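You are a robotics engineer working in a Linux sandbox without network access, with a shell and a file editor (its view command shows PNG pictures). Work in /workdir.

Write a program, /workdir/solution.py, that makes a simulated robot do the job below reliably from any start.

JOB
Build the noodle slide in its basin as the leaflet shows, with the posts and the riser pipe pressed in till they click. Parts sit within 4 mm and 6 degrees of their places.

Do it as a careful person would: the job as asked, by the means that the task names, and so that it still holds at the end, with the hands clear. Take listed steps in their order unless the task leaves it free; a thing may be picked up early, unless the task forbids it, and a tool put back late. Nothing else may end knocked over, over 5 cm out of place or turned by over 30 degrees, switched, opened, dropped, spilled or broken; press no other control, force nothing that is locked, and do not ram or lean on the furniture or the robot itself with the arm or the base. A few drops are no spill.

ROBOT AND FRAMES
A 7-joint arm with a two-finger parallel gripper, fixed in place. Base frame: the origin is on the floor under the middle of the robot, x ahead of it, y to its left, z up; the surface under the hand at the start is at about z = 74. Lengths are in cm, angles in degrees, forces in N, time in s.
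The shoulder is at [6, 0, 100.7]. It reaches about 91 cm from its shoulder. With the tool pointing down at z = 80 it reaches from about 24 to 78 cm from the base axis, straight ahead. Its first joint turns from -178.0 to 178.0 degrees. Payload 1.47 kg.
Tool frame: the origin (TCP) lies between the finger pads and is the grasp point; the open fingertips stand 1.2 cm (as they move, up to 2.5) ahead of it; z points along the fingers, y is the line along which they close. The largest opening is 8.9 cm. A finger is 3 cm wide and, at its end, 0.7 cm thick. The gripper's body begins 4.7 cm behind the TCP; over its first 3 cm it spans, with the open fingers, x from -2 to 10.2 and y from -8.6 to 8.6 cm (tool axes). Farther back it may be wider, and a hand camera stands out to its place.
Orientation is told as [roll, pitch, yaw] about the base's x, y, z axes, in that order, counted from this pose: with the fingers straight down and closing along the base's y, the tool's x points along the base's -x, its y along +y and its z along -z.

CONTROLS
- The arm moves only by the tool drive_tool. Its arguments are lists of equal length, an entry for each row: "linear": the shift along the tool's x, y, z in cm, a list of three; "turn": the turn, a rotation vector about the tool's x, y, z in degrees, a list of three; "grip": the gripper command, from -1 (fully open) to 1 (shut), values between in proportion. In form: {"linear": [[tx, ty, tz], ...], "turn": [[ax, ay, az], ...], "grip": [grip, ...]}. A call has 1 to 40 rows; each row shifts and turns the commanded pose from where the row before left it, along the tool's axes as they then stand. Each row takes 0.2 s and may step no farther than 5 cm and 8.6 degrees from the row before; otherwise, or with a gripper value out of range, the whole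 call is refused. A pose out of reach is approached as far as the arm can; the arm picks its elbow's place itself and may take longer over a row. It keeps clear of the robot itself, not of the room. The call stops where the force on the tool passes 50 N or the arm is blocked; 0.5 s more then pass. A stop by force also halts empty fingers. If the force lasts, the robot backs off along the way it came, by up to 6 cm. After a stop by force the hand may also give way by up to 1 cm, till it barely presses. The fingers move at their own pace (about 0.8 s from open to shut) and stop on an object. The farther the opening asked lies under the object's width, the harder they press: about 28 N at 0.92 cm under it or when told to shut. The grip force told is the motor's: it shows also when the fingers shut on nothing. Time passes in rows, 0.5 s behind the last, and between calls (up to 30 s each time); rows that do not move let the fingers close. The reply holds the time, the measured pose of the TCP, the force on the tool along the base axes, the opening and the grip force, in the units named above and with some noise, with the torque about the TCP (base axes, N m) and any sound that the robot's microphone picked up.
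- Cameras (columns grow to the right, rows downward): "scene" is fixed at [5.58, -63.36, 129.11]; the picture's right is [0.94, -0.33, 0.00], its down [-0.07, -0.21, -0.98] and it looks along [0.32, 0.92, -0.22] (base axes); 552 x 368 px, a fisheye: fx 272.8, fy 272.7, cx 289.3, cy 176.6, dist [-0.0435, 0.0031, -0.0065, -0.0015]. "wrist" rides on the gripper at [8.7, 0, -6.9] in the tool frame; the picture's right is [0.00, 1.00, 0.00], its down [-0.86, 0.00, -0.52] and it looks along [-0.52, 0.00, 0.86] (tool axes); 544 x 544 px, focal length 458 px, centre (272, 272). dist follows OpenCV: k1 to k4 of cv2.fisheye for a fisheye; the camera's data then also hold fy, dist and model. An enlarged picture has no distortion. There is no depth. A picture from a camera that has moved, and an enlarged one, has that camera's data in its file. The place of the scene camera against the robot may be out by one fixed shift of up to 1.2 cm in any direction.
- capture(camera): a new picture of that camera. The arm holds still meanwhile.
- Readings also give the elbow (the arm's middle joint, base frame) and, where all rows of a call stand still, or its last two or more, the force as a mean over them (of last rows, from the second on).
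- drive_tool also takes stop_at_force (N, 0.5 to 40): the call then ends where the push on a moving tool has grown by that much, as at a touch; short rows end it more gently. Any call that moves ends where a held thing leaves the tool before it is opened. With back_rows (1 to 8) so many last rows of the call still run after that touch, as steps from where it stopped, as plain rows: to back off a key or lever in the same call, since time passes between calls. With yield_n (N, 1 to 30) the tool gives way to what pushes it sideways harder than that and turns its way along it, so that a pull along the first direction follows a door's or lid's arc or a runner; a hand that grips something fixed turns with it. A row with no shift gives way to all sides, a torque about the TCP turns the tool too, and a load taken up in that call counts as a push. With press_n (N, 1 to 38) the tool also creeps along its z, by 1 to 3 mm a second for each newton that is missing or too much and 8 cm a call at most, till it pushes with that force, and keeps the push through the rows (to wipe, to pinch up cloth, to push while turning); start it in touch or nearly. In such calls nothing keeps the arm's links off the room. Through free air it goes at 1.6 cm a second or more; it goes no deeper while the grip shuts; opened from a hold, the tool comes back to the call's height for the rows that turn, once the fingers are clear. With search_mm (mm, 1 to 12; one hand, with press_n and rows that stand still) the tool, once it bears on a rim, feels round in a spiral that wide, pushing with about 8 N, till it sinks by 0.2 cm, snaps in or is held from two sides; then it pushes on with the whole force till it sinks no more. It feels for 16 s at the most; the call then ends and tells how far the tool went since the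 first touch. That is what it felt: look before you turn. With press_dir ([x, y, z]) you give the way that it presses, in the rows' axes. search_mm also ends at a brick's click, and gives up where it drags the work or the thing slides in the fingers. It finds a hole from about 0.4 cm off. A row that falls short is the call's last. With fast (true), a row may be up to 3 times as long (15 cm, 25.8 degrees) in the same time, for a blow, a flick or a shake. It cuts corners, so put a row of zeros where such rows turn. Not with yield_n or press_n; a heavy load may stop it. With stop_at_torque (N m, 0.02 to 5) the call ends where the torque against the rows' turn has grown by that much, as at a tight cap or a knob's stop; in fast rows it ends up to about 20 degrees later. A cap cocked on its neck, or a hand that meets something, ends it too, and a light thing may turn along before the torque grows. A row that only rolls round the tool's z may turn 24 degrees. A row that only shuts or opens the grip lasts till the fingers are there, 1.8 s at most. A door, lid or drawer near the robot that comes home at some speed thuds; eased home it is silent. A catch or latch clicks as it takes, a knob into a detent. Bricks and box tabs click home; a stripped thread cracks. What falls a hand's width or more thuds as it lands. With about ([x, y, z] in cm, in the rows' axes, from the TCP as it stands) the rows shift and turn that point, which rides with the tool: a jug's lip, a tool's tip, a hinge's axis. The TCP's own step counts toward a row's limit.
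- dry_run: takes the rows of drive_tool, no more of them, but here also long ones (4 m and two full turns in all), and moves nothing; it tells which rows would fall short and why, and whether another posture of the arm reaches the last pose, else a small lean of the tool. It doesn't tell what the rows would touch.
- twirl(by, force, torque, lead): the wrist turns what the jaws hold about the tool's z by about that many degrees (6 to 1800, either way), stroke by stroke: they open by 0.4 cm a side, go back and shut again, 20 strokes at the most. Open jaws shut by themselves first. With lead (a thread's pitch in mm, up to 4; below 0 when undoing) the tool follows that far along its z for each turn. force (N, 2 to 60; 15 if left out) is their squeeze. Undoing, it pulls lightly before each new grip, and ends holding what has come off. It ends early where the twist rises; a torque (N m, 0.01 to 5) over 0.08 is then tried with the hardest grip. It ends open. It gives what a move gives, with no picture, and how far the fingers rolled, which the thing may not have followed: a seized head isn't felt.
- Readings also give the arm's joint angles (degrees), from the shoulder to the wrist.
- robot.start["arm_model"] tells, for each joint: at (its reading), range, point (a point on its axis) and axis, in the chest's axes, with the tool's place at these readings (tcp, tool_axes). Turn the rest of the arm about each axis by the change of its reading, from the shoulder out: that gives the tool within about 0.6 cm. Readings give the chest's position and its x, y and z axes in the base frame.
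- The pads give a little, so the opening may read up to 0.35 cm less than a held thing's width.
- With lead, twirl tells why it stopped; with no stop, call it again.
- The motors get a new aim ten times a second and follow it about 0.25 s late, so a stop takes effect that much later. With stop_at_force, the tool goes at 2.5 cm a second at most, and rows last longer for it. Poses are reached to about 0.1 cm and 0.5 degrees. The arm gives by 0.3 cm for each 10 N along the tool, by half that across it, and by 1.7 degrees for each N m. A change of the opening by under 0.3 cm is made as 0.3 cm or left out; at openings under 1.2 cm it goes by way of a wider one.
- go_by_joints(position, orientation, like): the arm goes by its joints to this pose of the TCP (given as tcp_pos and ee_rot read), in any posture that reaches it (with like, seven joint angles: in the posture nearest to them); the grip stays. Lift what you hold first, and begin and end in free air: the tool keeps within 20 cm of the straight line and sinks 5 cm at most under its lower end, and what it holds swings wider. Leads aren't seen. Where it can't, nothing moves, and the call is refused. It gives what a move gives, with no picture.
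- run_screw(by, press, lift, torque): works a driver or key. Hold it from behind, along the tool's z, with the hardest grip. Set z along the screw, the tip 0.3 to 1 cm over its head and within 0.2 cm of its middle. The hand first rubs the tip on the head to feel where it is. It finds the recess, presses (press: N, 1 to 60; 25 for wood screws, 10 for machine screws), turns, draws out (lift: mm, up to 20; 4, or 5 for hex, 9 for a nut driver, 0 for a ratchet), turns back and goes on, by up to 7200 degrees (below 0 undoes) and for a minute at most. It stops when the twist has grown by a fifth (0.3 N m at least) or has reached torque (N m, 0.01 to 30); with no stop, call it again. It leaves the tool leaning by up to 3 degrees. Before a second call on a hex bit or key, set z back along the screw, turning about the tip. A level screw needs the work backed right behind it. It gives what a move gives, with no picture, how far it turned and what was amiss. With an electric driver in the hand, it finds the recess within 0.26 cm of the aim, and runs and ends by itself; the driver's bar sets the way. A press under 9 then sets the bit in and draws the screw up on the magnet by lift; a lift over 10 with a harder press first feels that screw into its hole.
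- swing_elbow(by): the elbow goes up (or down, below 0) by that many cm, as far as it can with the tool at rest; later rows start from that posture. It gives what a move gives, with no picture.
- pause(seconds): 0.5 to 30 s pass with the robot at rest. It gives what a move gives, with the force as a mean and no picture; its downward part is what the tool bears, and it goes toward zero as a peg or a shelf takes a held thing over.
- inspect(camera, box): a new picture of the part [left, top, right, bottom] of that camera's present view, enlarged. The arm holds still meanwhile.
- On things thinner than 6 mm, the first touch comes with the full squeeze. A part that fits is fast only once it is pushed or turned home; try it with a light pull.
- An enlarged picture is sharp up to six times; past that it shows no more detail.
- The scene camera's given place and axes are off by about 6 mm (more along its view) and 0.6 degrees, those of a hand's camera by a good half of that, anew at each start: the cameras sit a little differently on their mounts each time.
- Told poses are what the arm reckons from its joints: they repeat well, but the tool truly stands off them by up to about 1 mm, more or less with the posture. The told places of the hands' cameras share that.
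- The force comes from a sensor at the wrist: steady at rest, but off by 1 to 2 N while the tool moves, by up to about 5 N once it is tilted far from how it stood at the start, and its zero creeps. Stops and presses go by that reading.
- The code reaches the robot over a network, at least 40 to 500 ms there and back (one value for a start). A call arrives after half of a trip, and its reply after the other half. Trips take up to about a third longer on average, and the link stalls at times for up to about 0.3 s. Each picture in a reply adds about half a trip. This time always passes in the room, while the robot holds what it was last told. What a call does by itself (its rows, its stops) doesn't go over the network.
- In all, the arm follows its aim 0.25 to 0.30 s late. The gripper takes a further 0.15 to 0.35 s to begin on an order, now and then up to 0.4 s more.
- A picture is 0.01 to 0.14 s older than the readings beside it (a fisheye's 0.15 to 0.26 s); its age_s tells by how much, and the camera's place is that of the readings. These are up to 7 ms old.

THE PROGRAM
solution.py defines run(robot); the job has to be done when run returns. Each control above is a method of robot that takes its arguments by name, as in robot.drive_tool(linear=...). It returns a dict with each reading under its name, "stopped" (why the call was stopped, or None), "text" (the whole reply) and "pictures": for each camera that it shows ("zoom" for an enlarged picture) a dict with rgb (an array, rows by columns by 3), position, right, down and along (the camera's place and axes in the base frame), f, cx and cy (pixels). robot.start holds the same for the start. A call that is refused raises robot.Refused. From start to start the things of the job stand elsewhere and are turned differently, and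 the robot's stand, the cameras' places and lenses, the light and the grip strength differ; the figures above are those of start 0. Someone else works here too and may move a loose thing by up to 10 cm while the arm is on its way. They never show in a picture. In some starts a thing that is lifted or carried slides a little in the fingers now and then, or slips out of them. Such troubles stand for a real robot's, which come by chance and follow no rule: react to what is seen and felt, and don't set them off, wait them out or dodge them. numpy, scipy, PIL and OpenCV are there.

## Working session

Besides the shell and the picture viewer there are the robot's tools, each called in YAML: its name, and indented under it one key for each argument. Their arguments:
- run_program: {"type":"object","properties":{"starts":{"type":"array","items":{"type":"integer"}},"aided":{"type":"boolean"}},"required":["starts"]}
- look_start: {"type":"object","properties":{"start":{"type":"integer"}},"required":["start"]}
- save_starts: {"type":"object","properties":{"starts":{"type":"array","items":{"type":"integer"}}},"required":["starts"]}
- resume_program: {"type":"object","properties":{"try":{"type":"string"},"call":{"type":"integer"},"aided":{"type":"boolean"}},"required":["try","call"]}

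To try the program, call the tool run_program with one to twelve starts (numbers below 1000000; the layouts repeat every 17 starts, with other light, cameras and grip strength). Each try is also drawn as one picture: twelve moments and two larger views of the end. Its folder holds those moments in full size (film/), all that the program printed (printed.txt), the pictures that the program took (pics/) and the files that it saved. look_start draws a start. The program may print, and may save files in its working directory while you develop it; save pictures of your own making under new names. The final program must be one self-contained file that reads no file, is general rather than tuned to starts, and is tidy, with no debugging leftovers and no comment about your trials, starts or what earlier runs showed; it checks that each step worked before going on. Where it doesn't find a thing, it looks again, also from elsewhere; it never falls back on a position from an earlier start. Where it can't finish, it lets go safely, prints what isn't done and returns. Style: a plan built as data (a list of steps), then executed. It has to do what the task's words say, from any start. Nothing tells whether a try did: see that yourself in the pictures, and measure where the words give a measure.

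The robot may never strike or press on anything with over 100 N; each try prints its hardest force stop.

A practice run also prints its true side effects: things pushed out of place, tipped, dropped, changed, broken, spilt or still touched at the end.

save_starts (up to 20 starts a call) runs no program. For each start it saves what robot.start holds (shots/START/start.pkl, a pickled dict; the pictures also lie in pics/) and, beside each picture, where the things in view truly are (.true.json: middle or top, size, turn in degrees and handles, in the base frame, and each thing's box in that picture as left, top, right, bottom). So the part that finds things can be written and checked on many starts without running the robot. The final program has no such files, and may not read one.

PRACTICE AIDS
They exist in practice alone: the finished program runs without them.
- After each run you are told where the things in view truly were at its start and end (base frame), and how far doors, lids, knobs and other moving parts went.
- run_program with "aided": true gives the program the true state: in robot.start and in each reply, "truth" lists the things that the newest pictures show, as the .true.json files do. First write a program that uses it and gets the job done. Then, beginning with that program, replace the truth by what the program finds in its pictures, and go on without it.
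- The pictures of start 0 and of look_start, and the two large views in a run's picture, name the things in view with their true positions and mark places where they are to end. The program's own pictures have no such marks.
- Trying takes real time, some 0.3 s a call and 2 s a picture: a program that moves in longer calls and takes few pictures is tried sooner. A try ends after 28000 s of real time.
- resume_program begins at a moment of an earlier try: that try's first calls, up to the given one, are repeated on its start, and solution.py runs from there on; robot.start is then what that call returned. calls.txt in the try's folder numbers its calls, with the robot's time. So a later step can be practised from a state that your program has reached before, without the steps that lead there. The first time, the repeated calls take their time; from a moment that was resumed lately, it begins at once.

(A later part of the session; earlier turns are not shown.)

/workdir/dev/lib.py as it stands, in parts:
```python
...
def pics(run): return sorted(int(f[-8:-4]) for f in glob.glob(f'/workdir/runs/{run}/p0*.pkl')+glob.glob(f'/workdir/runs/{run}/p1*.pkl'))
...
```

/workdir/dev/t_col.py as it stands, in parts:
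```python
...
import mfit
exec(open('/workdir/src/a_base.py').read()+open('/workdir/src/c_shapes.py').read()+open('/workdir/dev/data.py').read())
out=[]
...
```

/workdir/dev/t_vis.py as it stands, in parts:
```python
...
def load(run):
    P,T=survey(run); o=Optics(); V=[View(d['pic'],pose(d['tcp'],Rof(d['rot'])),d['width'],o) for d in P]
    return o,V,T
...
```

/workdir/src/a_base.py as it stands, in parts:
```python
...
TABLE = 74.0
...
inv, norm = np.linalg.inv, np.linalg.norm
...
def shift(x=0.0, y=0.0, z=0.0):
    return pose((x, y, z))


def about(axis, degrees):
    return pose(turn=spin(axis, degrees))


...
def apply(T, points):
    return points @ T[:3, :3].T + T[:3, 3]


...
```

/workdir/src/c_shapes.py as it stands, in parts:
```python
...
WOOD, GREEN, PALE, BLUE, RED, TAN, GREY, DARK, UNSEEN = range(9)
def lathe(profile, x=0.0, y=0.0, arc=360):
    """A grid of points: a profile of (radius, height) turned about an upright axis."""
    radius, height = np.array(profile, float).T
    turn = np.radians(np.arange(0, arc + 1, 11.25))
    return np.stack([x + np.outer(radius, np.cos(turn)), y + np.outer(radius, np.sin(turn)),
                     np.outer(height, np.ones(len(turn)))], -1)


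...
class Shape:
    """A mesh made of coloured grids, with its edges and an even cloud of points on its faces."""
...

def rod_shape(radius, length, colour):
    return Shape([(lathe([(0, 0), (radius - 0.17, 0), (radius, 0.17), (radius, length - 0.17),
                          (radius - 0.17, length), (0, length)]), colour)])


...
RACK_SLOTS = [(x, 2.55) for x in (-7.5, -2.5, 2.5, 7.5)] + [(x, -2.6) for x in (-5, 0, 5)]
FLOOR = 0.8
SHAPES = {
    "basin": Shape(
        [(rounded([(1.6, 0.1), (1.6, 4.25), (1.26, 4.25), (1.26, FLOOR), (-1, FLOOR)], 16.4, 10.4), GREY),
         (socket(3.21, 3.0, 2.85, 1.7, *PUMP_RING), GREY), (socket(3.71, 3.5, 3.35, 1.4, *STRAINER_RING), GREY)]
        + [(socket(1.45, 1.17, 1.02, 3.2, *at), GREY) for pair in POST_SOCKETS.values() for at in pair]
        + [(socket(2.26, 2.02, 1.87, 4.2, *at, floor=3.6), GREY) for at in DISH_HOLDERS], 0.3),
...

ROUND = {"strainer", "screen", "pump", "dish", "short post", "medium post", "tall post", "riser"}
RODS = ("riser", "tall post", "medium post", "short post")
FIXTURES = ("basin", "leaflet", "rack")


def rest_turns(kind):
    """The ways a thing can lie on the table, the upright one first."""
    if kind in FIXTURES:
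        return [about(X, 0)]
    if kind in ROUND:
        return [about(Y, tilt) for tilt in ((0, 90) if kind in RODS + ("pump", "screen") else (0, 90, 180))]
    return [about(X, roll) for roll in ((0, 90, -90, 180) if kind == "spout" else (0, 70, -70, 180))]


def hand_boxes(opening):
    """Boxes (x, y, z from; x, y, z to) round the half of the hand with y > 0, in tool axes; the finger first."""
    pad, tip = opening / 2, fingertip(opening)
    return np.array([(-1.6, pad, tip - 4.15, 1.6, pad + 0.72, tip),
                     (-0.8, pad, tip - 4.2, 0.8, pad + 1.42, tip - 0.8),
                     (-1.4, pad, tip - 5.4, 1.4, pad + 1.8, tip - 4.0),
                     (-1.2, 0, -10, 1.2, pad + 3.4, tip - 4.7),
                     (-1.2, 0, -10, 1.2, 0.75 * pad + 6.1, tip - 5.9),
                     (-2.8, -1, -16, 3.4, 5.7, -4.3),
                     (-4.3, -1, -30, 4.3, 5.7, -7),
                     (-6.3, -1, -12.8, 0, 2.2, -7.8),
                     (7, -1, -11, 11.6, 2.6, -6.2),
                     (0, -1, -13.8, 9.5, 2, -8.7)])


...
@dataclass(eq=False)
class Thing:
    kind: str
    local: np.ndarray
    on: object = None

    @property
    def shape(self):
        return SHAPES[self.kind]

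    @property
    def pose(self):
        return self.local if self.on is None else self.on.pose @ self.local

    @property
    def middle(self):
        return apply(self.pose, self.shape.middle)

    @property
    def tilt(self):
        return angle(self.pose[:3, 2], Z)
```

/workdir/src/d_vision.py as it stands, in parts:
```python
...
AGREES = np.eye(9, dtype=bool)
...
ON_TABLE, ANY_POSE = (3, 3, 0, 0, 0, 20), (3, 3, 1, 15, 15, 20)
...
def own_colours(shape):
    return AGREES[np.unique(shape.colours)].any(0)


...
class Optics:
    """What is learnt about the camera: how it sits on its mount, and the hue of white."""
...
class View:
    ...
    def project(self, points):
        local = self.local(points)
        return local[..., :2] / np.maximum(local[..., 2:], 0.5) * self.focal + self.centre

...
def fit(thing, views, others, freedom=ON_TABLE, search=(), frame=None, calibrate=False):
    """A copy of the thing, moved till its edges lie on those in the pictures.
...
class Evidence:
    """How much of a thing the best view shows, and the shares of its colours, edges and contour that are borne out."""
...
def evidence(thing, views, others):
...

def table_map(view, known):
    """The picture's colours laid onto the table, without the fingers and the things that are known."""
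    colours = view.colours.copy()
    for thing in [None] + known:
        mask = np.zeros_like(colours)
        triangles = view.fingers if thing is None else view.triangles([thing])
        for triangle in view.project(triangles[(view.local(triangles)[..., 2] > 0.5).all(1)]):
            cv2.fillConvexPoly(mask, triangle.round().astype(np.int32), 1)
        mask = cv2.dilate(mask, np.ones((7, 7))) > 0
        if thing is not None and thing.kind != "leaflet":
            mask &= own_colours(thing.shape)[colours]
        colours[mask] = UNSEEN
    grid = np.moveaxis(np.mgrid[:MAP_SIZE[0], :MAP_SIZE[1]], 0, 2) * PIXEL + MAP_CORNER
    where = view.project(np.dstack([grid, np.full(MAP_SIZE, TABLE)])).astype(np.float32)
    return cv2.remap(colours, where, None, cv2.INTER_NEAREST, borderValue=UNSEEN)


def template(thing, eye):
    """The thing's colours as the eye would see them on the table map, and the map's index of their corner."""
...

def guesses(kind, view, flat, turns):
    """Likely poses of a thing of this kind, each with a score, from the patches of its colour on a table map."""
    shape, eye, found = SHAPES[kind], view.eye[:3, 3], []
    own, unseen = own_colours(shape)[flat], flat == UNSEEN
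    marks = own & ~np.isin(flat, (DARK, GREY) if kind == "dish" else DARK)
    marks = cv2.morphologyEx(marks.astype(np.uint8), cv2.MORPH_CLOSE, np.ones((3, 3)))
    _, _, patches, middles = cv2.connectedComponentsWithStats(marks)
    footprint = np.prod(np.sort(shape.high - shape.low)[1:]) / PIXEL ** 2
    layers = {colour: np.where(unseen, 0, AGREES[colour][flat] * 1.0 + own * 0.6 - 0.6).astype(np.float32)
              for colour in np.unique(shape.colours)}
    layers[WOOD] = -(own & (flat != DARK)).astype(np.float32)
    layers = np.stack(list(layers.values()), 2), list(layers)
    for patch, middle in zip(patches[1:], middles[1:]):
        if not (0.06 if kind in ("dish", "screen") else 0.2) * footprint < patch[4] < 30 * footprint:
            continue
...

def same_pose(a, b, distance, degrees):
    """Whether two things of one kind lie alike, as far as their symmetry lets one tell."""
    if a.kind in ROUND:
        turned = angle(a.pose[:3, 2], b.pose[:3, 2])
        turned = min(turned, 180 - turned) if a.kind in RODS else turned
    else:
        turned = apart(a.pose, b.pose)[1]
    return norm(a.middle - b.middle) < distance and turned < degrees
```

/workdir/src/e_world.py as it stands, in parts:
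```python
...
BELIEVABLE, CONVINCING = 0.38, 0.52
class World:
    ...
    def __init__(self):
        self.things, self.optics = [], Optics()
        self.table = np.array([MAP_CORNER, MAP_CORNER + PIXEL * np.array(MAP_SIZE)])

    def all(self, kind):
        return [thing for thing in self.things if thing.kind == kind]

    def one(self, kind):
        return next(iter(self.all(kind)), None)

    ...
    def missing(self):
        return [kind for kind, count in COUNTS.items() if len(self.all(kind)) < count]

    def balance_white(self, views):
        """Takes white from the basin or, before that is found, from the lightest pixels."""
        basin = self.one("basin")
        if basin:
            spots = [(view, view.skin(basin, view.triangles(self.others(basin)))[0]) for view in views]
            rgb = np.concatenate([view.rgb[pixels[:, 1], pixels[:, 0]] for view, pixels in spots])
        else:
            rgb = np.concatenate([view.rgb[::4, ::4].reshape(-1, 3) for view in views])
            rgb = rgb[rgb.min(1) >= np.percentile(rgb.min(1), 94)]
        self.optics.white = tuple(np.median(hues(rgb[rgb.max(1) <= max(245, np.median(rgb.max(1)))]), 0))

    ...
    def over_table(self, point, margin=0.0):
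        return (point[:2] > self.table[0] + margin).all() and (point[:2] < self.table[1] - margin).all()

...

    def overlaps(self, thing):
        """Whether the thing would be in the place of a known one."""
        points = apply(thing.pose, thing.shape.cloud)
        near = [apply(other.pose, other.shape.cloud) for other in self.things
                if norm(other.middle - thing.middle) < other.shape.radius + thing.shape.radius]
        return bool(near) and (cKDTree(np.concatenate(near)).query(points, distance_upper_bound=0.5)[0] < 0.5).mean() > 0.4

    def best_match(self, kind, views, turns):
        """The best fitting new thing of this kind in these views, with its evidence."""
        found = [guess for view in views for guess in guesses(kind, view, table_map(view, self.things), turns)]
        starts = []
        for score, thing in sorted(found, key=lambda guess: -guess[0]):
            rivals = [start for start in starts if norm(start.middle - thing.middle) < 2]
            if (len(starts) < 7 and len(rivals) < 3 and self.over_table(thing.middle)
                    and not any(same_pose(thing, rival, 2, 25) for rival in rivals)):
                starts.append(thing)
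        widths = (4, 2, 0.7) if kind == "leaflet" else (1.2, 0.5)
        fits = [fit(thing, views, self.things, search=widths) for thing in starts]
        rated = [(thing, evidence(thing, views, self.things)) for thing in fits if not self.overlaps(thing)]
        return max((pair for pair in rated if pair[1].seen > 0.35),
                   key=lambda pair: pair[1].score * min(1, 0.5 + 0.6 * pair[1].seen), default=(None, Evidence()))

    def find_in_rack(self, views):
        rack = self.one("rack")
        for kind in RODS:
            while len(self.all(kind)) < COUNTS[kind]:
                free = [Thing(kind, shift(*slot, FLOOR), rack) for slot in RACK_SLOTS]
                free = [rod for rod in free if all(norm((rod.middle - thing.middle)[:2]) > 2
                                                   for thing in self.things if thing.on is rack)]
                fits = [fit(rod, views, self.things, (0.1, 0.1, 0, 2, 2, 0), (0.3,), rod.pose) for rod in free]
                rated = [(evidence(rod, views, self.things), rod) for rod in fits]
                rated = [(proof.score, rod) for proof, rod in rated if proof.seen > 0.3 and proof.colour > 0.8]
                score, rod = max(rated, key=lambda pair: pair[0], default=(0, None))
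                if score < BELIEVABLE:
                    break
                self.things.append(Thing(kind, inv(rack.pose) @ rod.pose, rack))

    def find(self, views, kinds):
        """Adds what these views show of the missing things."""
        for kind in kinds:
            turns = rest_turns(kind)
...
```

```bash
cd /workdir && sed -n '/#405/,$p' runs/012_start1/log.txt | cut -c1-250; cat runs/013_start1/log.txt | cut -c1-260 | head -40; python - <<'E'
import pickle
d=pickle.load(open('/workdir/runs/012_start1/p0026.pkl','rb'))
print(d['truth'][:4])
E
```

```text
#405 898s update long chute (-0.06 0.06 0) [s1.0 c0.97 e0.84 k0.84] TRUE-EST (-0.16 -0.01 -0.04) tilt 0 dyaw -0.4
#405 898s update long chute (0.06 0.1 0) [s0.2 c0.95 e0.67 k0.90] TRUE-EST (-0.1 -0.12 -0.04) tilt 0 dyaw -0.1
#405 898s update short chute (0.3 -0.22 0) [s0.4 c0.96 e0.74 k1.00] TRUE-EST (-0.49 0.31 -0.05) tilt 0 dyaw -0.7
#405 898s STEP long chute 1.30 4.80 0 True
#409 905s update long chute (1.24 0.16 0) [s0.8 c0.98 e0.89 k0.92] TRUE-EST (-1.4 -0.17 -0.04) tilt 0 dyaw -0.4
#409 905s TROUBLE the long chute has been moved F: [-0.1, -0.5, -0.3] | w: 7.25
#414 914s update long chute (-0.84 -0.1 0) [s1.0 c0.98 e0.79 k0.83] TRUE-EST (-0.56 -0.06 -0.04) tilt 0 dyaw -0.4
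#414 914s update long chute (0.05 0.09 0) [s0.2 c0.96 e0.66 k0.89] TRUE-EST (-0.09 -0.1 -0.04) tilt 0 dyaw -0.1
#414 914s update short chute (0.26 -0.23 0) [s0.5 c0.97 e0.74 k1.00] TRUE-EST (-0.45 0.31 -0.05) tilt 0 dyaw -0.7
#414 914s STEP long chute 1.30 4.80 0 True
#418 920s update long chute (0.18 0.02 0) [s0.9 c0.98 e0.88 k0.99] TRUE-EST (-0.74 -0.09 -0.04) tilt 0 dyaw -0.4
#422 928s gripped long chute 4.80 4.76 F: [0.0, -0.6, -0.3] | mean force: [0.16, -0.48, -0.18] | w: 4.76
#425 938s basin (-0.06 0.08 0 0 0 0.39) [s0.0 c0.00 e0.00 k0.00] TRUE-EST (-0.12 -0.05 0.03) tilt 0 dyaw -0.5
#425 938s held (-0.04 0.04 0.04 0.03 -0.18 -0.14) [s0.8 c0.99 e0.91 k0.97] TRUE-EST (-0.01 0.65 0.05) tilt 0 dyaw -0.1
#427 941s basin (0.04 -0.12 0 0 0 -0.29) [s0.0 c0.00 e0.00 k0.00] TRUE-EST (0 -0.01 0.03) tilt 0 dyaw -0.2
#427 941s held (0 0.01 0.01 0.24 0.07 -0.04) [s0.8 c0.99 e0.89 k0.96] TRUE-EST (0.05 0.69 0.03) tilt 0 dyaw -0.2
#431 947s lowered (0.02 -0.01 1.43) F: [0.2, -0.6, 0.0] | w: 4.76 | stopped in row 9: touch
#432 953s pressed (-0.1 -0.54 0.22) F: [0.3, -0.6, 0.6] | mean force: [-0.28, -1.34, 5.81] | w: 4.76 | the tool went since the first touch: [-0.18, -0.53, -1.2] | stopped in row 8: it sank and bears again, or is held from two sides; the commanded pos
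#433 954s released F: [0.5, -0.4, -0.6] | mean force: [0.41, -0.5, -0.44] | w: 7.22
#436 958s placed (0.15 -0.01 0.26 -0.39 -0.75 -0.01) [s1.0 c0.99 e0.82 k0.87] TRUE-EST (-0.01 0.2 0.26) tilt 0 dyaw -0.2
#438 967s joints off (-39 7 46 -1 -20 3 14) (19.5 25.2 45.8 101.7 -20.1 61.5 101.7)
#439 967s update short chute (-0.31 0.2 0) [s1.0 c0.96 e0.83 k0.97] TRUE-EST (-0.14 0.11 -0.05) tilt 0 dyaw -0.4
#439 967s STEP short chute 1.30 4.80 0 True
#441 972s joints off (-37 7 43 -1 -25 4 16) (26.6 30.2 42.7 105.2 -24.9 54.3 109.8)
#443 974s update short chute (-0.02 0.02 0) [s1.0 c0.96 e0.59 k0.77] TRUE-EST (-0.12 0.09 -0.05) tilt 0 dyaw -0.4
#446 980s gripped short chute 4.80 4.80 F: [0.4, -0.4, -0.3] | mean force: [0.41, -0.6, -0.25] | w: 4.8
#449 989s basin (0.01 0.03 0 0 0 -0.01) [s0.0 c0.00 e0.00 k0.00] TRUE-EST (-0.03 0 0.03) tilt 0 dyaw -0.2
#449 989s held (0.01 0.01 0.1 -0.06 -0.04 0.02) [s1.0 c0.96 e0.74 k0.58] TRUE-EST (-0.14 0.03 0.11) tilt 0 dyaw 0.2
#451 991s basin (-0.01 -0.01 0 0 0 0.01) [s0.0 c0.00 e0.00 k0.00] TRUE-EST (-0.02 -0.01 0.03) tilt 0 dyaw -0.2
#451 991s held (0 0.04 -0.03 -0.07 0 -0.01) [s1.0 c0.96 e0.74 k0.58] TRUE-EST (-0.19 0.09 0.16) tilt 0 dyaw -0.3
#455 999s lowered (0.01 0.03 0.22) F: [0.4, -1.4, 0.1] | w: 4.76 | stopped in row 20: touch
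#456 1001s released F: [0.2, -0.6, -0.3] | mean force: [0.31, -0.99, -0.34] | w: 7.22
#459 1004s placed (-0.08 -0.06 0.14 -0.15 0.84 -0.11) [s1.0 c0.94 e0.88 k0.67] TRUE-EST (-0.14 0.08 0.35) tilt 0 dyaw -0.2
#462 1012s update long chute (0.13 -0.07 0) [s1.0 c0.99 e0.83 k0.99] TRUE-EST (-0.17 0.05 -0.04) tilt 0 dyaw -0.0
#462 1012s STEP long chute 1.70 4.80 0 True
#466 1019s update long chute (-1.36 -0.02 0) [s0.9 c0.99 e0.90 k0.99] TRUE-EST (1.19 0.07 -0.04) tilt 0 dyaw -0.0
#466 1019s TROUBLE the long chute has been moved F: [0.5, -0.5, -0.4] | w: 7.22
#471 1026s update long chute (0.46 0.02 0) [s1.0 c0.95 e0.78 k0.78] TRUE-EST (0.74 0.04 -0.04) tilt 0 dyaw -0.1
#471 1026s STEP long chute 1.30 4.80 0 True
#475 1033s update long chute (-0.67 -0.03 0) [s0.9 c0.98 e0.89 k0.99] TRUE-EST (1.41 0.07 -0.04) tilt 0 dyaw -0.1
#475 1033s TROUBLE the long chute has been moved F: [0.1, -0.7, -0.2] | w: 7.22
#480 1040s update long chute (-0.65 0 0) [s1.0 c0.90 e0.70 k0.73] TRUE-EST (2.06 0.08 -0.04) tilt 0 dyaw -0.0
#480 1040s STEP long chute 1.30 4.80 0 True
#484 1047s update long chute (0.29 0 0) [s0.8 c0.95 e0.86 k0.96] TRUE-EST (1.77 0.08 -0.04) tilt 0 dyaw -0.0
#488 1054s gripped long chute 4.80 4.76 F: [-0.2, -0.7, 0.0] | mean force: [-0.02, -0.49, -0.07] | w: 4.76
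#491 1061s basin (0 0.11 0 0 0 -0.01) [s0.0 c0.00 e0.00 k0.00] TRUE-EST (-0.13 -0.01 0.03) tilt 0 dyaw -0.2
#491 1061s held (-0.11 0.05 -0.07 0.07 -0.11 0.08) [s0.7 c0.99 e0.87 k0.92] TRUE-EST (0.08 -1.88 -0.08) tilt 0 dyaw -0.5
#493 1065s basin (0.07 -0.04 0 0 0 -0.1) [s0.0 c0.00 e0.00 k0.00] TRUE-EST (-0.09 0.06 0.03) tilt 0 dyaw -0.1
#493 1065s held (0.13 0.02 0 0.06 0.01 0.01) [s0.7 c0.99 e0.87 k0.90] TRUE-EST (0.09 -1.79 -0.06) tilt 0 dyaw -0.5
#497 1071s lowered (0.08 -0.01 1.7) F: [0.1, -0.4, 0.3] | w: 4.76 | stopped in row 8: touch
#498 1089s pressed (0.08 -0.11 1.69) F: [-0.1, -0.3, 5.9] | mean force: [0.02, -0.7, 6.87] | w: 4.76 | the tool went since the first touch: [-0.02, -0.09, 0.0]
#499 1091s released F: [0.2, -0.4, -0.2] | mean force: [0.11, -0.25, -0.12] | w: 7.22
#502 1094s placed (-0.05 -0.02 0.24 0.19 -0.35 0.02) [s1.0 c0.99 e0.65 k0.46] TRUE-EST (0.11 -1.74 1.66) tilt 0 dyaw -0.1
#505 1102s update spout (0.05 -0.11 0) [s1.0 c0.93 e0.65 k0.77] TRUE-EST (-0.11 -0.02 0) tilt 0 dyaw 0.9
#505 1102s STEP spout 7.20 6.25 15 True
#509 1107s update spout (0.08 0.04 0) [s1.0 c0.90 e0.54 k0.72] TRUE-EST (-0.19 -0.06 0) tilt 0 dyaw -0.5
#513 1115s gripped spout 6.25 6.32 F: [0.2, -0.4, -0.6] | mean force: [0.27, -0.45, -0.57] | w: 6.32
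#516 1121s basin (-0.04 0.02 0 0 0 0.08) [s0.1 c0.95 e0.70 k1.00] TRUE-EST (-0.11 0.01 0.03) tilt 0 dyaw -0.1
#516 1121s held (-0.07 0.01 0.09 0.22 0.11 0.12) [s1.0 c0.96 e0.62 k0.87] TRUE-EST (-0.07 0.06 0.17) tilt 0 dyaw -0.5
#518 1124s basin (-0.01 0.01 0 0 0 0.02) [s0.1 c0.89 e0.77 k1.00] TRUE-EST (-0.12 0.01 0.03) tilt 0 dyaw -0.2
#518 1124s held (-0.01 -0.01 -0.03 -0.14 -0.09 -0.04) [s1.0 c0.95 e0.61 k0.86] TRUE-EST (-0.08 0.04 0.13) tilt 0 dyaw -1.0
#522 1133s lowered (0.06 0.04 0.06) F: [0.4, -1.0, 0.4] | w: 6.32 | stopped in row 23: touch
#523 1135s released F: [0.3, -0.6, -0.5] | mean force: [0.37, -0.76, -0.25] | w: 8.7
#526 1138s placed (0.04 -0.18 -0.02 -0.34 -0.93 2.21) [s1.0 c0.99 e0.70 k0.99] TRUE-EST (-0.18 0.02 0.2) tilt 1 dyaw 1.8
#526 1138s END 1429 cpu 161
[{'name': 'noodle basin', 'centre': [41.7, 5.0, 76.1], 'size': [36.0, 24.0, 4.3], 'yaw': -90.0, 'tilt': 0, 'foot_top_z': [74.0, 78.3]}, {'name': 'long chute', 'centre': [65.2, 28.8, 76.7], 'size': [22.5, 4.8, 5.5], 'yaw': 1.0, 'tilt': 0, 'foot_top_z': [74.0, 79.5]}, {'name': 'short chute', 'centre': [30.4, 49.8, 76.5], 'size': [16.0, 4.8, 5.1], 'yaw': 150.0, 'tilt': 0, 'foot_top_z': [74.0, 79.1]}, {'name': 'long chute', 'centre': [46.6, 38.0, 76.7], 'size': [22.5, 4.8, 5.5], 'yaw': -172.0, 'tilt': 0, 'foot_top_z': [74.0, 79.5]}]cat: runs/013_start1/log.txt: No such file or directory
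```

```bash
cd /workdir && tail -5 runs/012_start0/log.txt | cut -c1-300; grep -n TROUBLE runs/012_start{0,2}/log.txt | cut -c1-300; sed -n 25,52p runs/012_start1/calls.txt | cut -c1-200; cat dev/data.py dev/t_all.py; ls runs/009_start0 runs/010_start0 | head -40
```

```text
  File "solution.py", line 1214, in travel
    raise Trouble("stopped on the way: " + self.hand.reading["stopped"])
<run_path>.Trouble: stopped on the way: stopped in row 14: the held thing left the tool; the commanded pose is now the measured one

#232 481s END 571 cpu 80
runs/012_start0/log.txt:113:#232 481s TROUBLE stopped on the way: stopped in row 14: the held thing left the tool; the commanded pose is now the measured one F: [0.4, -0.2, 0.2] | w: 0.0 | heard: thud | stopped in row 14: the held thing left the tool; the commanded pose is now the measured one
runs/012_start2/log.txt:33:#87 200s TROUBLE stopped on the way: stopped in row 1: the held thing left the tool; the commanded pose is now the measured one F: [-0.2, 0.2, 0.1] | w: 0.0 | stopped in row 1: the held thing left the tool; the commanded pose is now the measured one
25 54.0 s drive_tool
26 54.2 s capture
27 75.6 s drive_tool
28 81.3 s drive_tool
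29 81.5 s capture
30 85.0 s drive_tool
31 86.6 s drive_tool
32 89.0 s drive_tool
33 89.3 s capture
34 92.3 s drive_tool
35 93.9 s drive_tool
36 95.7 s drive_tool
37 102.9 s drive_tool
38 103.1 s capture
39 107.5 s drive_tool
40 107.7 s capture
41 109.2 s drive_tool
42 110.2 s drive_tool
43 111.2 s drive_tool
44 115.0 s drive_tool
45 116.4 s drive_tool
46 118.2 s drive_tool
47 120.1 s drive_tool
48 120.3 s capture
49 124.8 s drive_tool
50 130.2 s drive_tool
51 130.4 s capture
52 134.8 s drive_tool
import pickle,glob,json
NAMES={'noodle basin':'basin','noodle strainer':'strainer','pump screen':'screen','water pump':'pump','relish dish':'dish','pump spout':'spout','riser pipe':'riser'}
def truth_pose(o):
    k=NAMES.get(o['name'],o['name'])
    if k not in SHAPES or k in('rack','leaflet'): return None
    c=o['centre']; 
    if o['tilt']>20:
        if 'post' not in k: return None
        return k,shift(*c)@about(Z,o['yaw']+90)@about(Y,90)@shift(*-SHAPES[k].middle)
    return k,shift(c[0],c[1],o['foot_top_z'][0])@about(Z,o['yaw'])@shift(-1.85 if k=='spout' else 0)
def survey(run):
    P=pickle.load(open(f'/workdir/runs/{run}/pics.pkl','rb')); T={}
    for d in P:
        for o in d['truth'] or []: T[(o['name'],round(o['centre'][0]/1.),round(o['centre'][1]/1.))]=o
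    return P,list(T.values())
RUNS=[f'009_start{s}' for s in (0,18,36,54,4,22,40,58,8,26,10,28)]
__name__='x'; exec(open('/workdir/dev/t_vis.py').read()); exec(compile(open('/workdir/src/e_world.py').read(),'e_world','exec'))
DEBUG=len(sys.argv)==2
for i in sys.argv[1:]:
    t0=time.time(); o,V,T=load(RUNS[int(i)]); W=World(); W.optics=o; W.balance_white(V[:6]); W.find(V[:6],['basin']); W.balance_white(V[6:])
    W.calibrate(V[5:]); W.measure_table(V[:6]); t1=time.time()
    W.find(V,W.missing()); out=[]
    for t in W.things:
        e=evidence(t,V,W.others(t)); c=[x for x in T if NAMES.get(x['name'],x['name'])==t.kind]; d=''
        if c:
            x=min(c,key=lambda x:norm(x['centre']-t.middle)); dd=norm((x['centre']-t.middle)[:2]); d=f'{dd:.2f}' 
            if t.kind not in ROUND: d+=f'/{wrap(heading(t.pose[:3,0])-x["yaw"]):.0f}'
        out.append(f'{t.kind.split()[0][:2]}{t.kind.split()[-1][:2]} {d} ({e.colour*100:.0f},{e.edges*100:.0f},{e.contour*100:.0f})')
    print(i,f'{t1-t0:.0f}+{time.time()-t1:.0f}s',W.table.round().tolist(),'MISSING',W.missing(),'\n  ',' | '.join(out))
    if DEBUG: draw(V[:6],W.things,'/workdir/pics/a.png')
runs/009_start0:
basin0.png
basin1.png
basin2.png
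calls.txt
film
film.png
pics
pics.pkl
printed.txt
s0.png
s1.png
s2.png
s3.png
s4.png
s5.png
solution.py

runs/010_start0:
calls.txt
film
film.png
log.txt
pics
printed.txt
solution.py
```

```bash
cd /workdir && cp -r src dev/src_v1 && python - <<'E'
import re
def sub(f,a,b,n=1):
    s=open(f).read(); assert s.count(a)>=1,(f,a); open(f,'w').write(s.replace(a,b) if n==0 else s.replace(a,b,n))
f='src/c_shapes.py'
sub(f,'''def rod_shape(radius, length, colour):
    return Shape([(lathe([(0, 0), (radius - 0.17, 0), (radius, 0.17), (radius, length - 0.17),
                          (radius - 0.17, length), (0, length)]), colour)])
''','''def rod_shape(radius, length, colour):
    return Shape([(lathe([(0, 0), (0.8 * radius, 0), (radius, 0.2 * radius), (radius, length - 0.2 * radius),
                          (0.8 * radius, length), (0, length)]), colour)])
''')
s=open(f).read()
a=s.index('ROUND = {'); b=s.index('def hand_boxes')
s=s[:a]+'''RODS = ("riser", "tall post", "medium post", "short post")
CHUTES = ("long chute", "short chute")
FIXTURES = ("basin", "leaflet", "rack")
ROUND = RODS + ("strainer", "screen", "pump", "dish")
ENDS_ALIKE = RODS + ("screen",)
TILTS = {"strainer": (0, 66, 180), "dish": (0, 70, 90, 180), "spout": (0, 90, -90, 180),
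         **dict.fromkeys(ENDS_ALIKE + ("pump",), (0, 90)), **dict.fromkeys(CHUTES, (0, 77, -77, 180)),
         **dict.fromkeys(FIXTURES, (0,))}


def rest_turns(kind):
    """The ways a thing can lie on the table, the upright one first."""
    return [about(Y if kind in ROUND else X, tilt) for tilt in TILTS[kind]]


'''+s[b:]
s=s.replace('''class Thing:
    kind: str
    local: np.ndarray
    on: object = None
''','''class Thing:
    """A thing with its pose on another or in the base frame; sure tells whether its foot is known from its head."""
    kind: str
    local: np.ndarray
    on: object = None
    sure: bool = True
''')
s+='''
    @property
    def cloud(self):
        return apply(self.pose, self.shape.cloud)

    @property
    def end_for_end(self):
        return self.pose @ shift(z=self.shape.high[2]) @ about(Y, 180)

    def move_to(self, place):
        self.local = place if self.on is None else inv(self.on.pose) @ place
'''
open(f,'w').write(s)

f='src/d_vision.py'
sub(f,'''def table_map(view, known):
    """The picture's colours laid onto the table, without the fingers and the things that are known."""
''','''def unexplained(view, known):
    """The picture's colours without the fingers and the things that are known."""
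''')
sub(f,'''        colours[mask] = UNSEEN
    grid =''','''        colours[mask] = UNSEEN
    return colours


def table_map(view, known):
    """The unexplained colours, laid onto the table."""
    grid =''')
sub(f,'cv2.remap(colours, where, None, cv2.INTER_NEAREST','cv2.remap(unexplained(view, known), where, None, cv2.INTER_NEAREST')
sub(f,'''def guesses(kind, view, flat, turns):
    """Likely poses of a thing of this kind, each with a score, from the patches of its colour on a table map."""
    shape, eye, found = SHAPES[kind], view.eye[:3, 3], []
    own, unseen = own_colours(shape)[flat], flat == UNSEEN
    marks = own & ~np.isin(flat, (DARK, GREY) if kind == "dish" else DARK)
    marks = cv2.morphologyEx(marks.astype(np.uint8), cv2.MORPH_CLOSE, np.ones((3, 3)))
''','''def telling(kind, colours):
    """Where these colours hint at a thing of this kind."""
    vague = (DARK, GREY) if kind == "dish" else DARK
    return (own_colours(SHAPES[kind])[colours] & ~np.isin(colours, vague)).astype(np.uint8)


def guesses_on_table(kind, view, flat, turns):
    """Likely poses of a thing of this kind, each with a score, from the patches of its colour on a table map."""
    shape, eye, found = SHAPES[kind], view.eye[:3, 3], []
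    own, unseen = own_colours(shape)[flat], flat == UNSEEN
    marks = cv2.morphologyEx(telling(kind, flat), cv2.MORPH_CLOSE, np.ones((3, 3)))
''')
sub(f,'''def same_pose(a, b''','''def guesses_anywhere(kind, views, known):
    """Likely poses of a thing that may lean on others, each with a score, by a random search for its colours."""
    shape, random = SHAPES[kind], np.random.default_rng(0)
    points, faces = shape.points[:90] - shape.middle, shape.point_faces[:90]
    maps = [np.pad(unexplained(view, known)[1:-1, 1:-1], 1, constant_values=UNSEEN) for view in views]
    worth = np.where(own_colours(shape), 0.6, -1.0) * (np.arange(9) != UNSEEN)

    def colours_at(view, colours, spots):
        u, v = np.moveaxis(np.clip(view.project(spots), 0, view.size - 1).round().astype(int), -1, 0)
        return colours[v, u]

    def rate(places, turns):
        back = turns.transpose(0, 2, 1)
        spots, normals, total = places[:, None] + points @ back, shape.normals[faces] @ back, 0
        for view, colours in zip(views, maps):
            seen, facing = colours_at(view, colours, spots), np.einsum("ijk,ijk->ij", normals, view.eye[:3, 3] - spots) > 0
            total += (worth[seen] + 0.5 * facing * AGREES[shape.colours[faces], seen]).mean(1)
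        lowest = spots[..., 2].min(1) - TABLE
        return total / len(views) + np.minimum(lowest, 0) / 2 - 0.003 * lowest

    seeds = []
    for view, colours in zip(views, maps):
        marks = colours == DARK if kind == "screen" else telling(kind, colours)
        pixels = np.argwhere(cv2.morphologyEx(marks.astype(np.uint8), cv2.MORPH_OPEN, np.ones((4, 4))))[:, ::-1]
        if len(pixels):
            rays = np.c_[(random.choice(pixels, 20000) - view.centre) / view.focal, np.ones(20000)] @ view.eye[:3, :3].T
            heights = TABLE + 22 * random.random((20000, 1)) ** 2
            seeds.append(view.eye[:3, 3] + rays * (heights - view.eye[2, 3]) / np.minimum(rays[:, 2:], -0.1))
    seeds = np.concatenate(seeds + [np.zeros((0, 3))])
    seeds = seeds[sum(worth[colours_at(view, colours, seeds)] for view, colours in zip(views, maps)) > 1]
    if not len(seeds):
        return []
    turns = Rotation.random(4000, random_state=0).as_matrix()
    places = random.choice(seeds, 4000) - np.einsum("ijk,ik->ij", turns, random.choice(points, 4000))
    scores = rate(places, turns)
    for count, step in zip(np.geomspace(400, 60, 16).astype(int), np.geomspace(1, 0.12, 16)):
        kept = np.argsort(-scores)[:count]
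        places, turns, scores = places[kept], turns[kept], scores[kept]
        for _ in range(5):
            moved = places + random.normal(0, 0.7 * step, (count, 3))
            turned = turns @ Rotation.from_rotvec(random.normal(0, step / (shape.high - shape.low)[[2, 0, 0]].clip(2),
                                                                (count, 3))).as_matrix()
            rated = rate(moved, turned)
            better = rated > scores
            places[better], turns[better], scores[better] = moved[better], turned[better], rated[better]
    return [(score, Thing(kind, pose(place, turn) @ pose(-shape.middle))) for score, place, turn in zip(scores, places, turns)]


def same_pose(a, b''')
sub(f,'if a.kind in RODS else turned','if a.kind in ENDS_ALIKE else turned')

f='src/e_world.py'
s=open(f).read()
s=s.replace("self.things, self.optics = [], Optics()","self.things, self.lost, self.optics = [], [], Optics()")
s=s.replace('''    def balance_white(''','''    def forget(self, thing):
        """Drops a thing that is gone, with what stood on it, and notes where to look for it."""
        self.things = [other for other in self.others(thing) if other.on is not thing]
        self.lost.append(thing.middle)

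    def balance_white(''')
s=s[:s.index('    def overlaps(')]+'''    def overlaps(self, thing):
        """Whether the thing would be in the place of a known one."""
        near = [other.cloud for other in self.things if other.kind not in ("basin", "rack")
                and norm(other.middle - thing.middle) < other.shape.radius + thing.shape.radius]
        return bool(near) and (cKDTree(np.concatenate(near)).query(thing.cloud)[0] < 0.5).mean() > 0.4

    def best_match(self, found, views, freedom=ON_TABLE):
        """The guess that fits these views best, with its evidence."""
        starts = []
        for _, thing in sorted(found, key=lambda guess: -guess[0]):
            rivals = [start for start in starts if norm(start.middle - thing.middle) < 2]
            if (len(starts) < 7 and len(rivals) < 3 + 2 * (freedom is ANY_POSE) and self.over_table(thing.middle)
                    and not any(same_pose(thing, rival, 2, 25) for rival in rivals)):
                starts.append(thing)
        fits = [fit(thing, views, self.things, freedom, (4, 2, 0.7) if thing.kind == "leaflet" else (1.2, 0.5))
                for thing in starts]
        rated = [(thing, evidence(thing, views, self.things)) for thing in fits if not self.overlaps(thing)]
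        return max((pair for pair in rated if pair[1].seen > 0.35),
                   key=lambda pair: pair[1].score * min(1, 0.5 + 0.6 * pair[1].seen), default=(None, Evidence()))

    def find_in_rack(self, views):
        rack = self.one("rack")
        for kind in RODS:
            while kind in self.missing():
                free = [Thing(kind, shift(*slot, FLOOR), rack) for slot in RACK_SLOTS]
                free = [rod for rod in free if all(norm((rod.middle - thing.middle)[:2]) > 2
                                                   for thing in self.things if thing.on is rack)]
                fits = [fit(rod, views, self.things, (0.1, 0.1, 0, 2, 2, 0), (0.3,), rod.pose) for rod in free]
                rated = [(evidence(rod, views, self.things), rod) for rod in fits]
                rated = [(proof.score, rod) for proof, rod in rated if proof.seen > 0.3 and proof.colour > 0.8]
                score, rod = max(rated, key=lambda pair: pair[0], default=(0, None))
                if score < BELIEVABLE:
                    break
                self.things.append(Thing(kind, inv(rack.pose) @ rod.pose, rack))

    def matches(self, kind, views):
        """The best fitting new thing of this kind: upright on the table, lying on it, and in any pose."""
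        maps = [table_map(view, self.things) for view in views]
        turns = rest_turns(kind)
        for some in (turns,) if kind in RODS + FIXTURES else (turns[:1], turns[1:]):
            yield self.best_match([guess for view, flat in zip(views, maps)
                                   for guess in guesses_on_table(kind, view, flat, some)], views)
        if kind not in FIXTURES and len(views) > 1:
            yield self.best_match(guesses_anywhere(kind, views, self.things), views, ANY_POSE)

    def find(self, views, kinds):
        """Adds what these views show of the missing things."""
        for kind in kinds:
            if kind in RODS and self.one("rack"):
                self.find_in_rack(views)
            while kind in self.missing():
                best, score = None, BELIEVABLE
                for thing, proof in self.matches(kind, views):
                    log("match", kind, thing and thing.middle, thing and thing.tilt, proof, truth=thing)
                    if proof.score > score:
                        best, score = thing, proof.score + 0.03
                    if score > CONVINCING:
                        break
                if best is None:
                    break
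                best.sure = kind not in ENDS_ALIKE
                self.things.append(best)

    def refit(self, thing, views, freedom, search=(0.6,), frame=None):
        """A copy of the thing as the views show it, with its evidence; it jumps only for a clearly better fit."""
        others = self.others(thing)
        near, far = (fit(thing, views, others, freedom, widths, frame) for widths in ((), search))
        rated = [(moved, evidence(moved, views, others)) for moved in (near, far)]
        return rated[int(rated[1][1].score > rated[0][1].score + 0.04)]

    def update(self, thing, views):
        """Moves a thing to where the views show it, or forgets it if it is gone; tells whether it was seen."""
        level = thing.tilt < 4 or len(views) == 1
        freedom = (0.5, 0.5, 0.15 * (thing.kind in CHUTES), 0, 0, 4) if level else (0.5, 0.5, 0.3, 5, 5, 5)
        moved, proof = self.refit(thing, views, freedom, (1.2, 0.5))
        log("update", thing.kind, moved.middle - thing.middle, proof, truth=moved)
        if proof.seen > 0.35 and proof.score > BELIEVABLE:
            thing.move_to(moved.pose)
            return True
        if proof.seen > 0.5 and proof.score < 0.25:
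            self.forget(thing)
        return False

    def review(self, views, things):
        """Updates those of the things that the views do not show as expected."""
        for thing in things:
            if thing in self.things:
                proof = evidence(thing, views, self.others(thing))
                if proof.seen > 0.4 and proof.score < CONVINCING:
                    self.update(thing, views)
'''
open(f,'w').write(s)
E
cat dev/t_vis.py | head -20; cat dev/mkworlds.py; python - <<'E'
import pickle,glob
for r in sorted(glob.glob('/workdir/runs/009*')):
    P=pickle.load(open(r+'/pics.pkl','rb')); T={}
    for d in P:
        for o in d['truth'] or []:
            if o['name']=='short post': T[tuple(o['centre'])]=(o['tilt'],o['yaw'])
    print(r[-11:],len(P),T)
E
```

```text
import sys,time
for f in 'a_base b_arm c_shapes d_vision'.split(): exec(compile(open(f'/workdir/src/{f}.py').read(),f,'exec'))
exec(open('/workdir/dev/data.py').read())
def Rof(e): return Rotation.from_euler('xyz',e,degrees=True).as_matrix()@np.diag([-1.,1,-1])
def load(run):
    P,T=survey(run); o=Optics(); V=[View(d['pic'],pose(d['tcp'],Rof(d['rot'])),d['width'],o) for d in P]
    return o,V,T
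def draw(V,things,out,cols=3,sz=544,col=False):
    ims=[]
    pal=np.array([(90,55,30),(0,200,0),(200,255,120),(60,100,255),(255,0,0),(255,200,0),(0,120,120),(255,255,255),(0,0,0)],'u1')
    for v in V:
        im=pal[v.colours] if col else v.rgb.copy()
        for t in things:
            if v.may_show(t):
                _,u,_,_,c=v.outline(t,v.triangles([o for o in things if o is not t]))
                for a,cc in zip(u.round().astype(int),c): im[a[1]:a[1]+2,a[0]:a[0]+2]=(255,0,255) if cc else (0,255,255)
        ims.append(cv2.resize(im,(sz,sz),interpolation=cv2.INTER_AREA))
    while len(ims)%cols: ims.append(ims[0]*0)
    cv2.imwrite(out,np.vstack([np.hstack(ims[i:i+cols]) for i in range(0,len(ims),cols)])[...,::-1])
def white(V):
__name__='x'; exec(open('/workdir/dev/t_vis.py').read()); exec(compile(open('/workdir/src/e_world.py').read(),'e_world','exec'))
DEBUG=0
for i in sys.argv[1:]:
    o,V,T=load(RUNS[int(i)]); W=World(); W.optics=o; W.balance_white(V[:6]); W.find(V[:6],['basin']); W.balance_white(V[6:])
    W.calibrate(V[5:]); W.measure_table(V[:6]); W.find(V,W.missing())
    pickle.dump(([(t.kind,t.pose) for t in W.things],W.table),open(f'/workdir/dev/world{i}.pkl','wb'))
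    b=W.one('basin'); l=W.one('leaflet')
    print(i,W.missing(),b.middle.round(),l and (l.pose[:3,3].round(),heading(l.pose[:3,0]).round()),W.table.round().tolist())
/009_start0 9 {(33.9, -24.9, 75.0): (90, -165.0), (33.3, -32.5, 75.0): (90, -41.0)}
009_start10 9 {(51.3, -9.7, 75.0): (90, 21.0), (63.9, -21.0, 75.0): (90, 144.0)}
009_start18 9 {(31.2, -17.1, 75.0): (90, 54.0), (26.6, -10.0, 75.0): (90, -38.0)}
009_start22 9 {(72.3, -36.4, 75.0): (90, -150.0), (47.5, -43.3, 75.0): (90, -39.0)}
009_start26 9 {(73.0, -17.9, 75.0): (90, -159.0), (69.0, -30.3, 75.0): (90, -135.0)}
009_start28 9 {(61.7, -5.9, 75.0): (90, -161.0), (45.2, -4.3, 75.8): (90, -89.0)}
009_start36 9 {(43.4, -18.7, 75.0): (90, 82.0), (70.9, -9.7, 75.0): (90, 165.0)}
/009_start4 9 {(63.4, -5.2, 75.0): (90, 146.0), (30.1, -7.8, 75.0): (90, 119.0)}
009_start40 9 {(64.1, -0.3, 75.0): (90, 58.0), (48.1, -8.3, 75.0): (90, -152.0)}
009_start54 9 {(64.4, -37.2, 75.0): (90, -157.0), (78.4, -11.1, 75.0): (90, -141.0)}
009_start58 9 {(42.3, -28.1, 75.0): (90, -32.0), (60.9, -7.3, 75.0): (90, 155.0)}
/009_start8 9 {(59.4, 6.8, 75.0): (90, -15.0), (40.6, -25.3, 75.0): (90, 83.0)}
```

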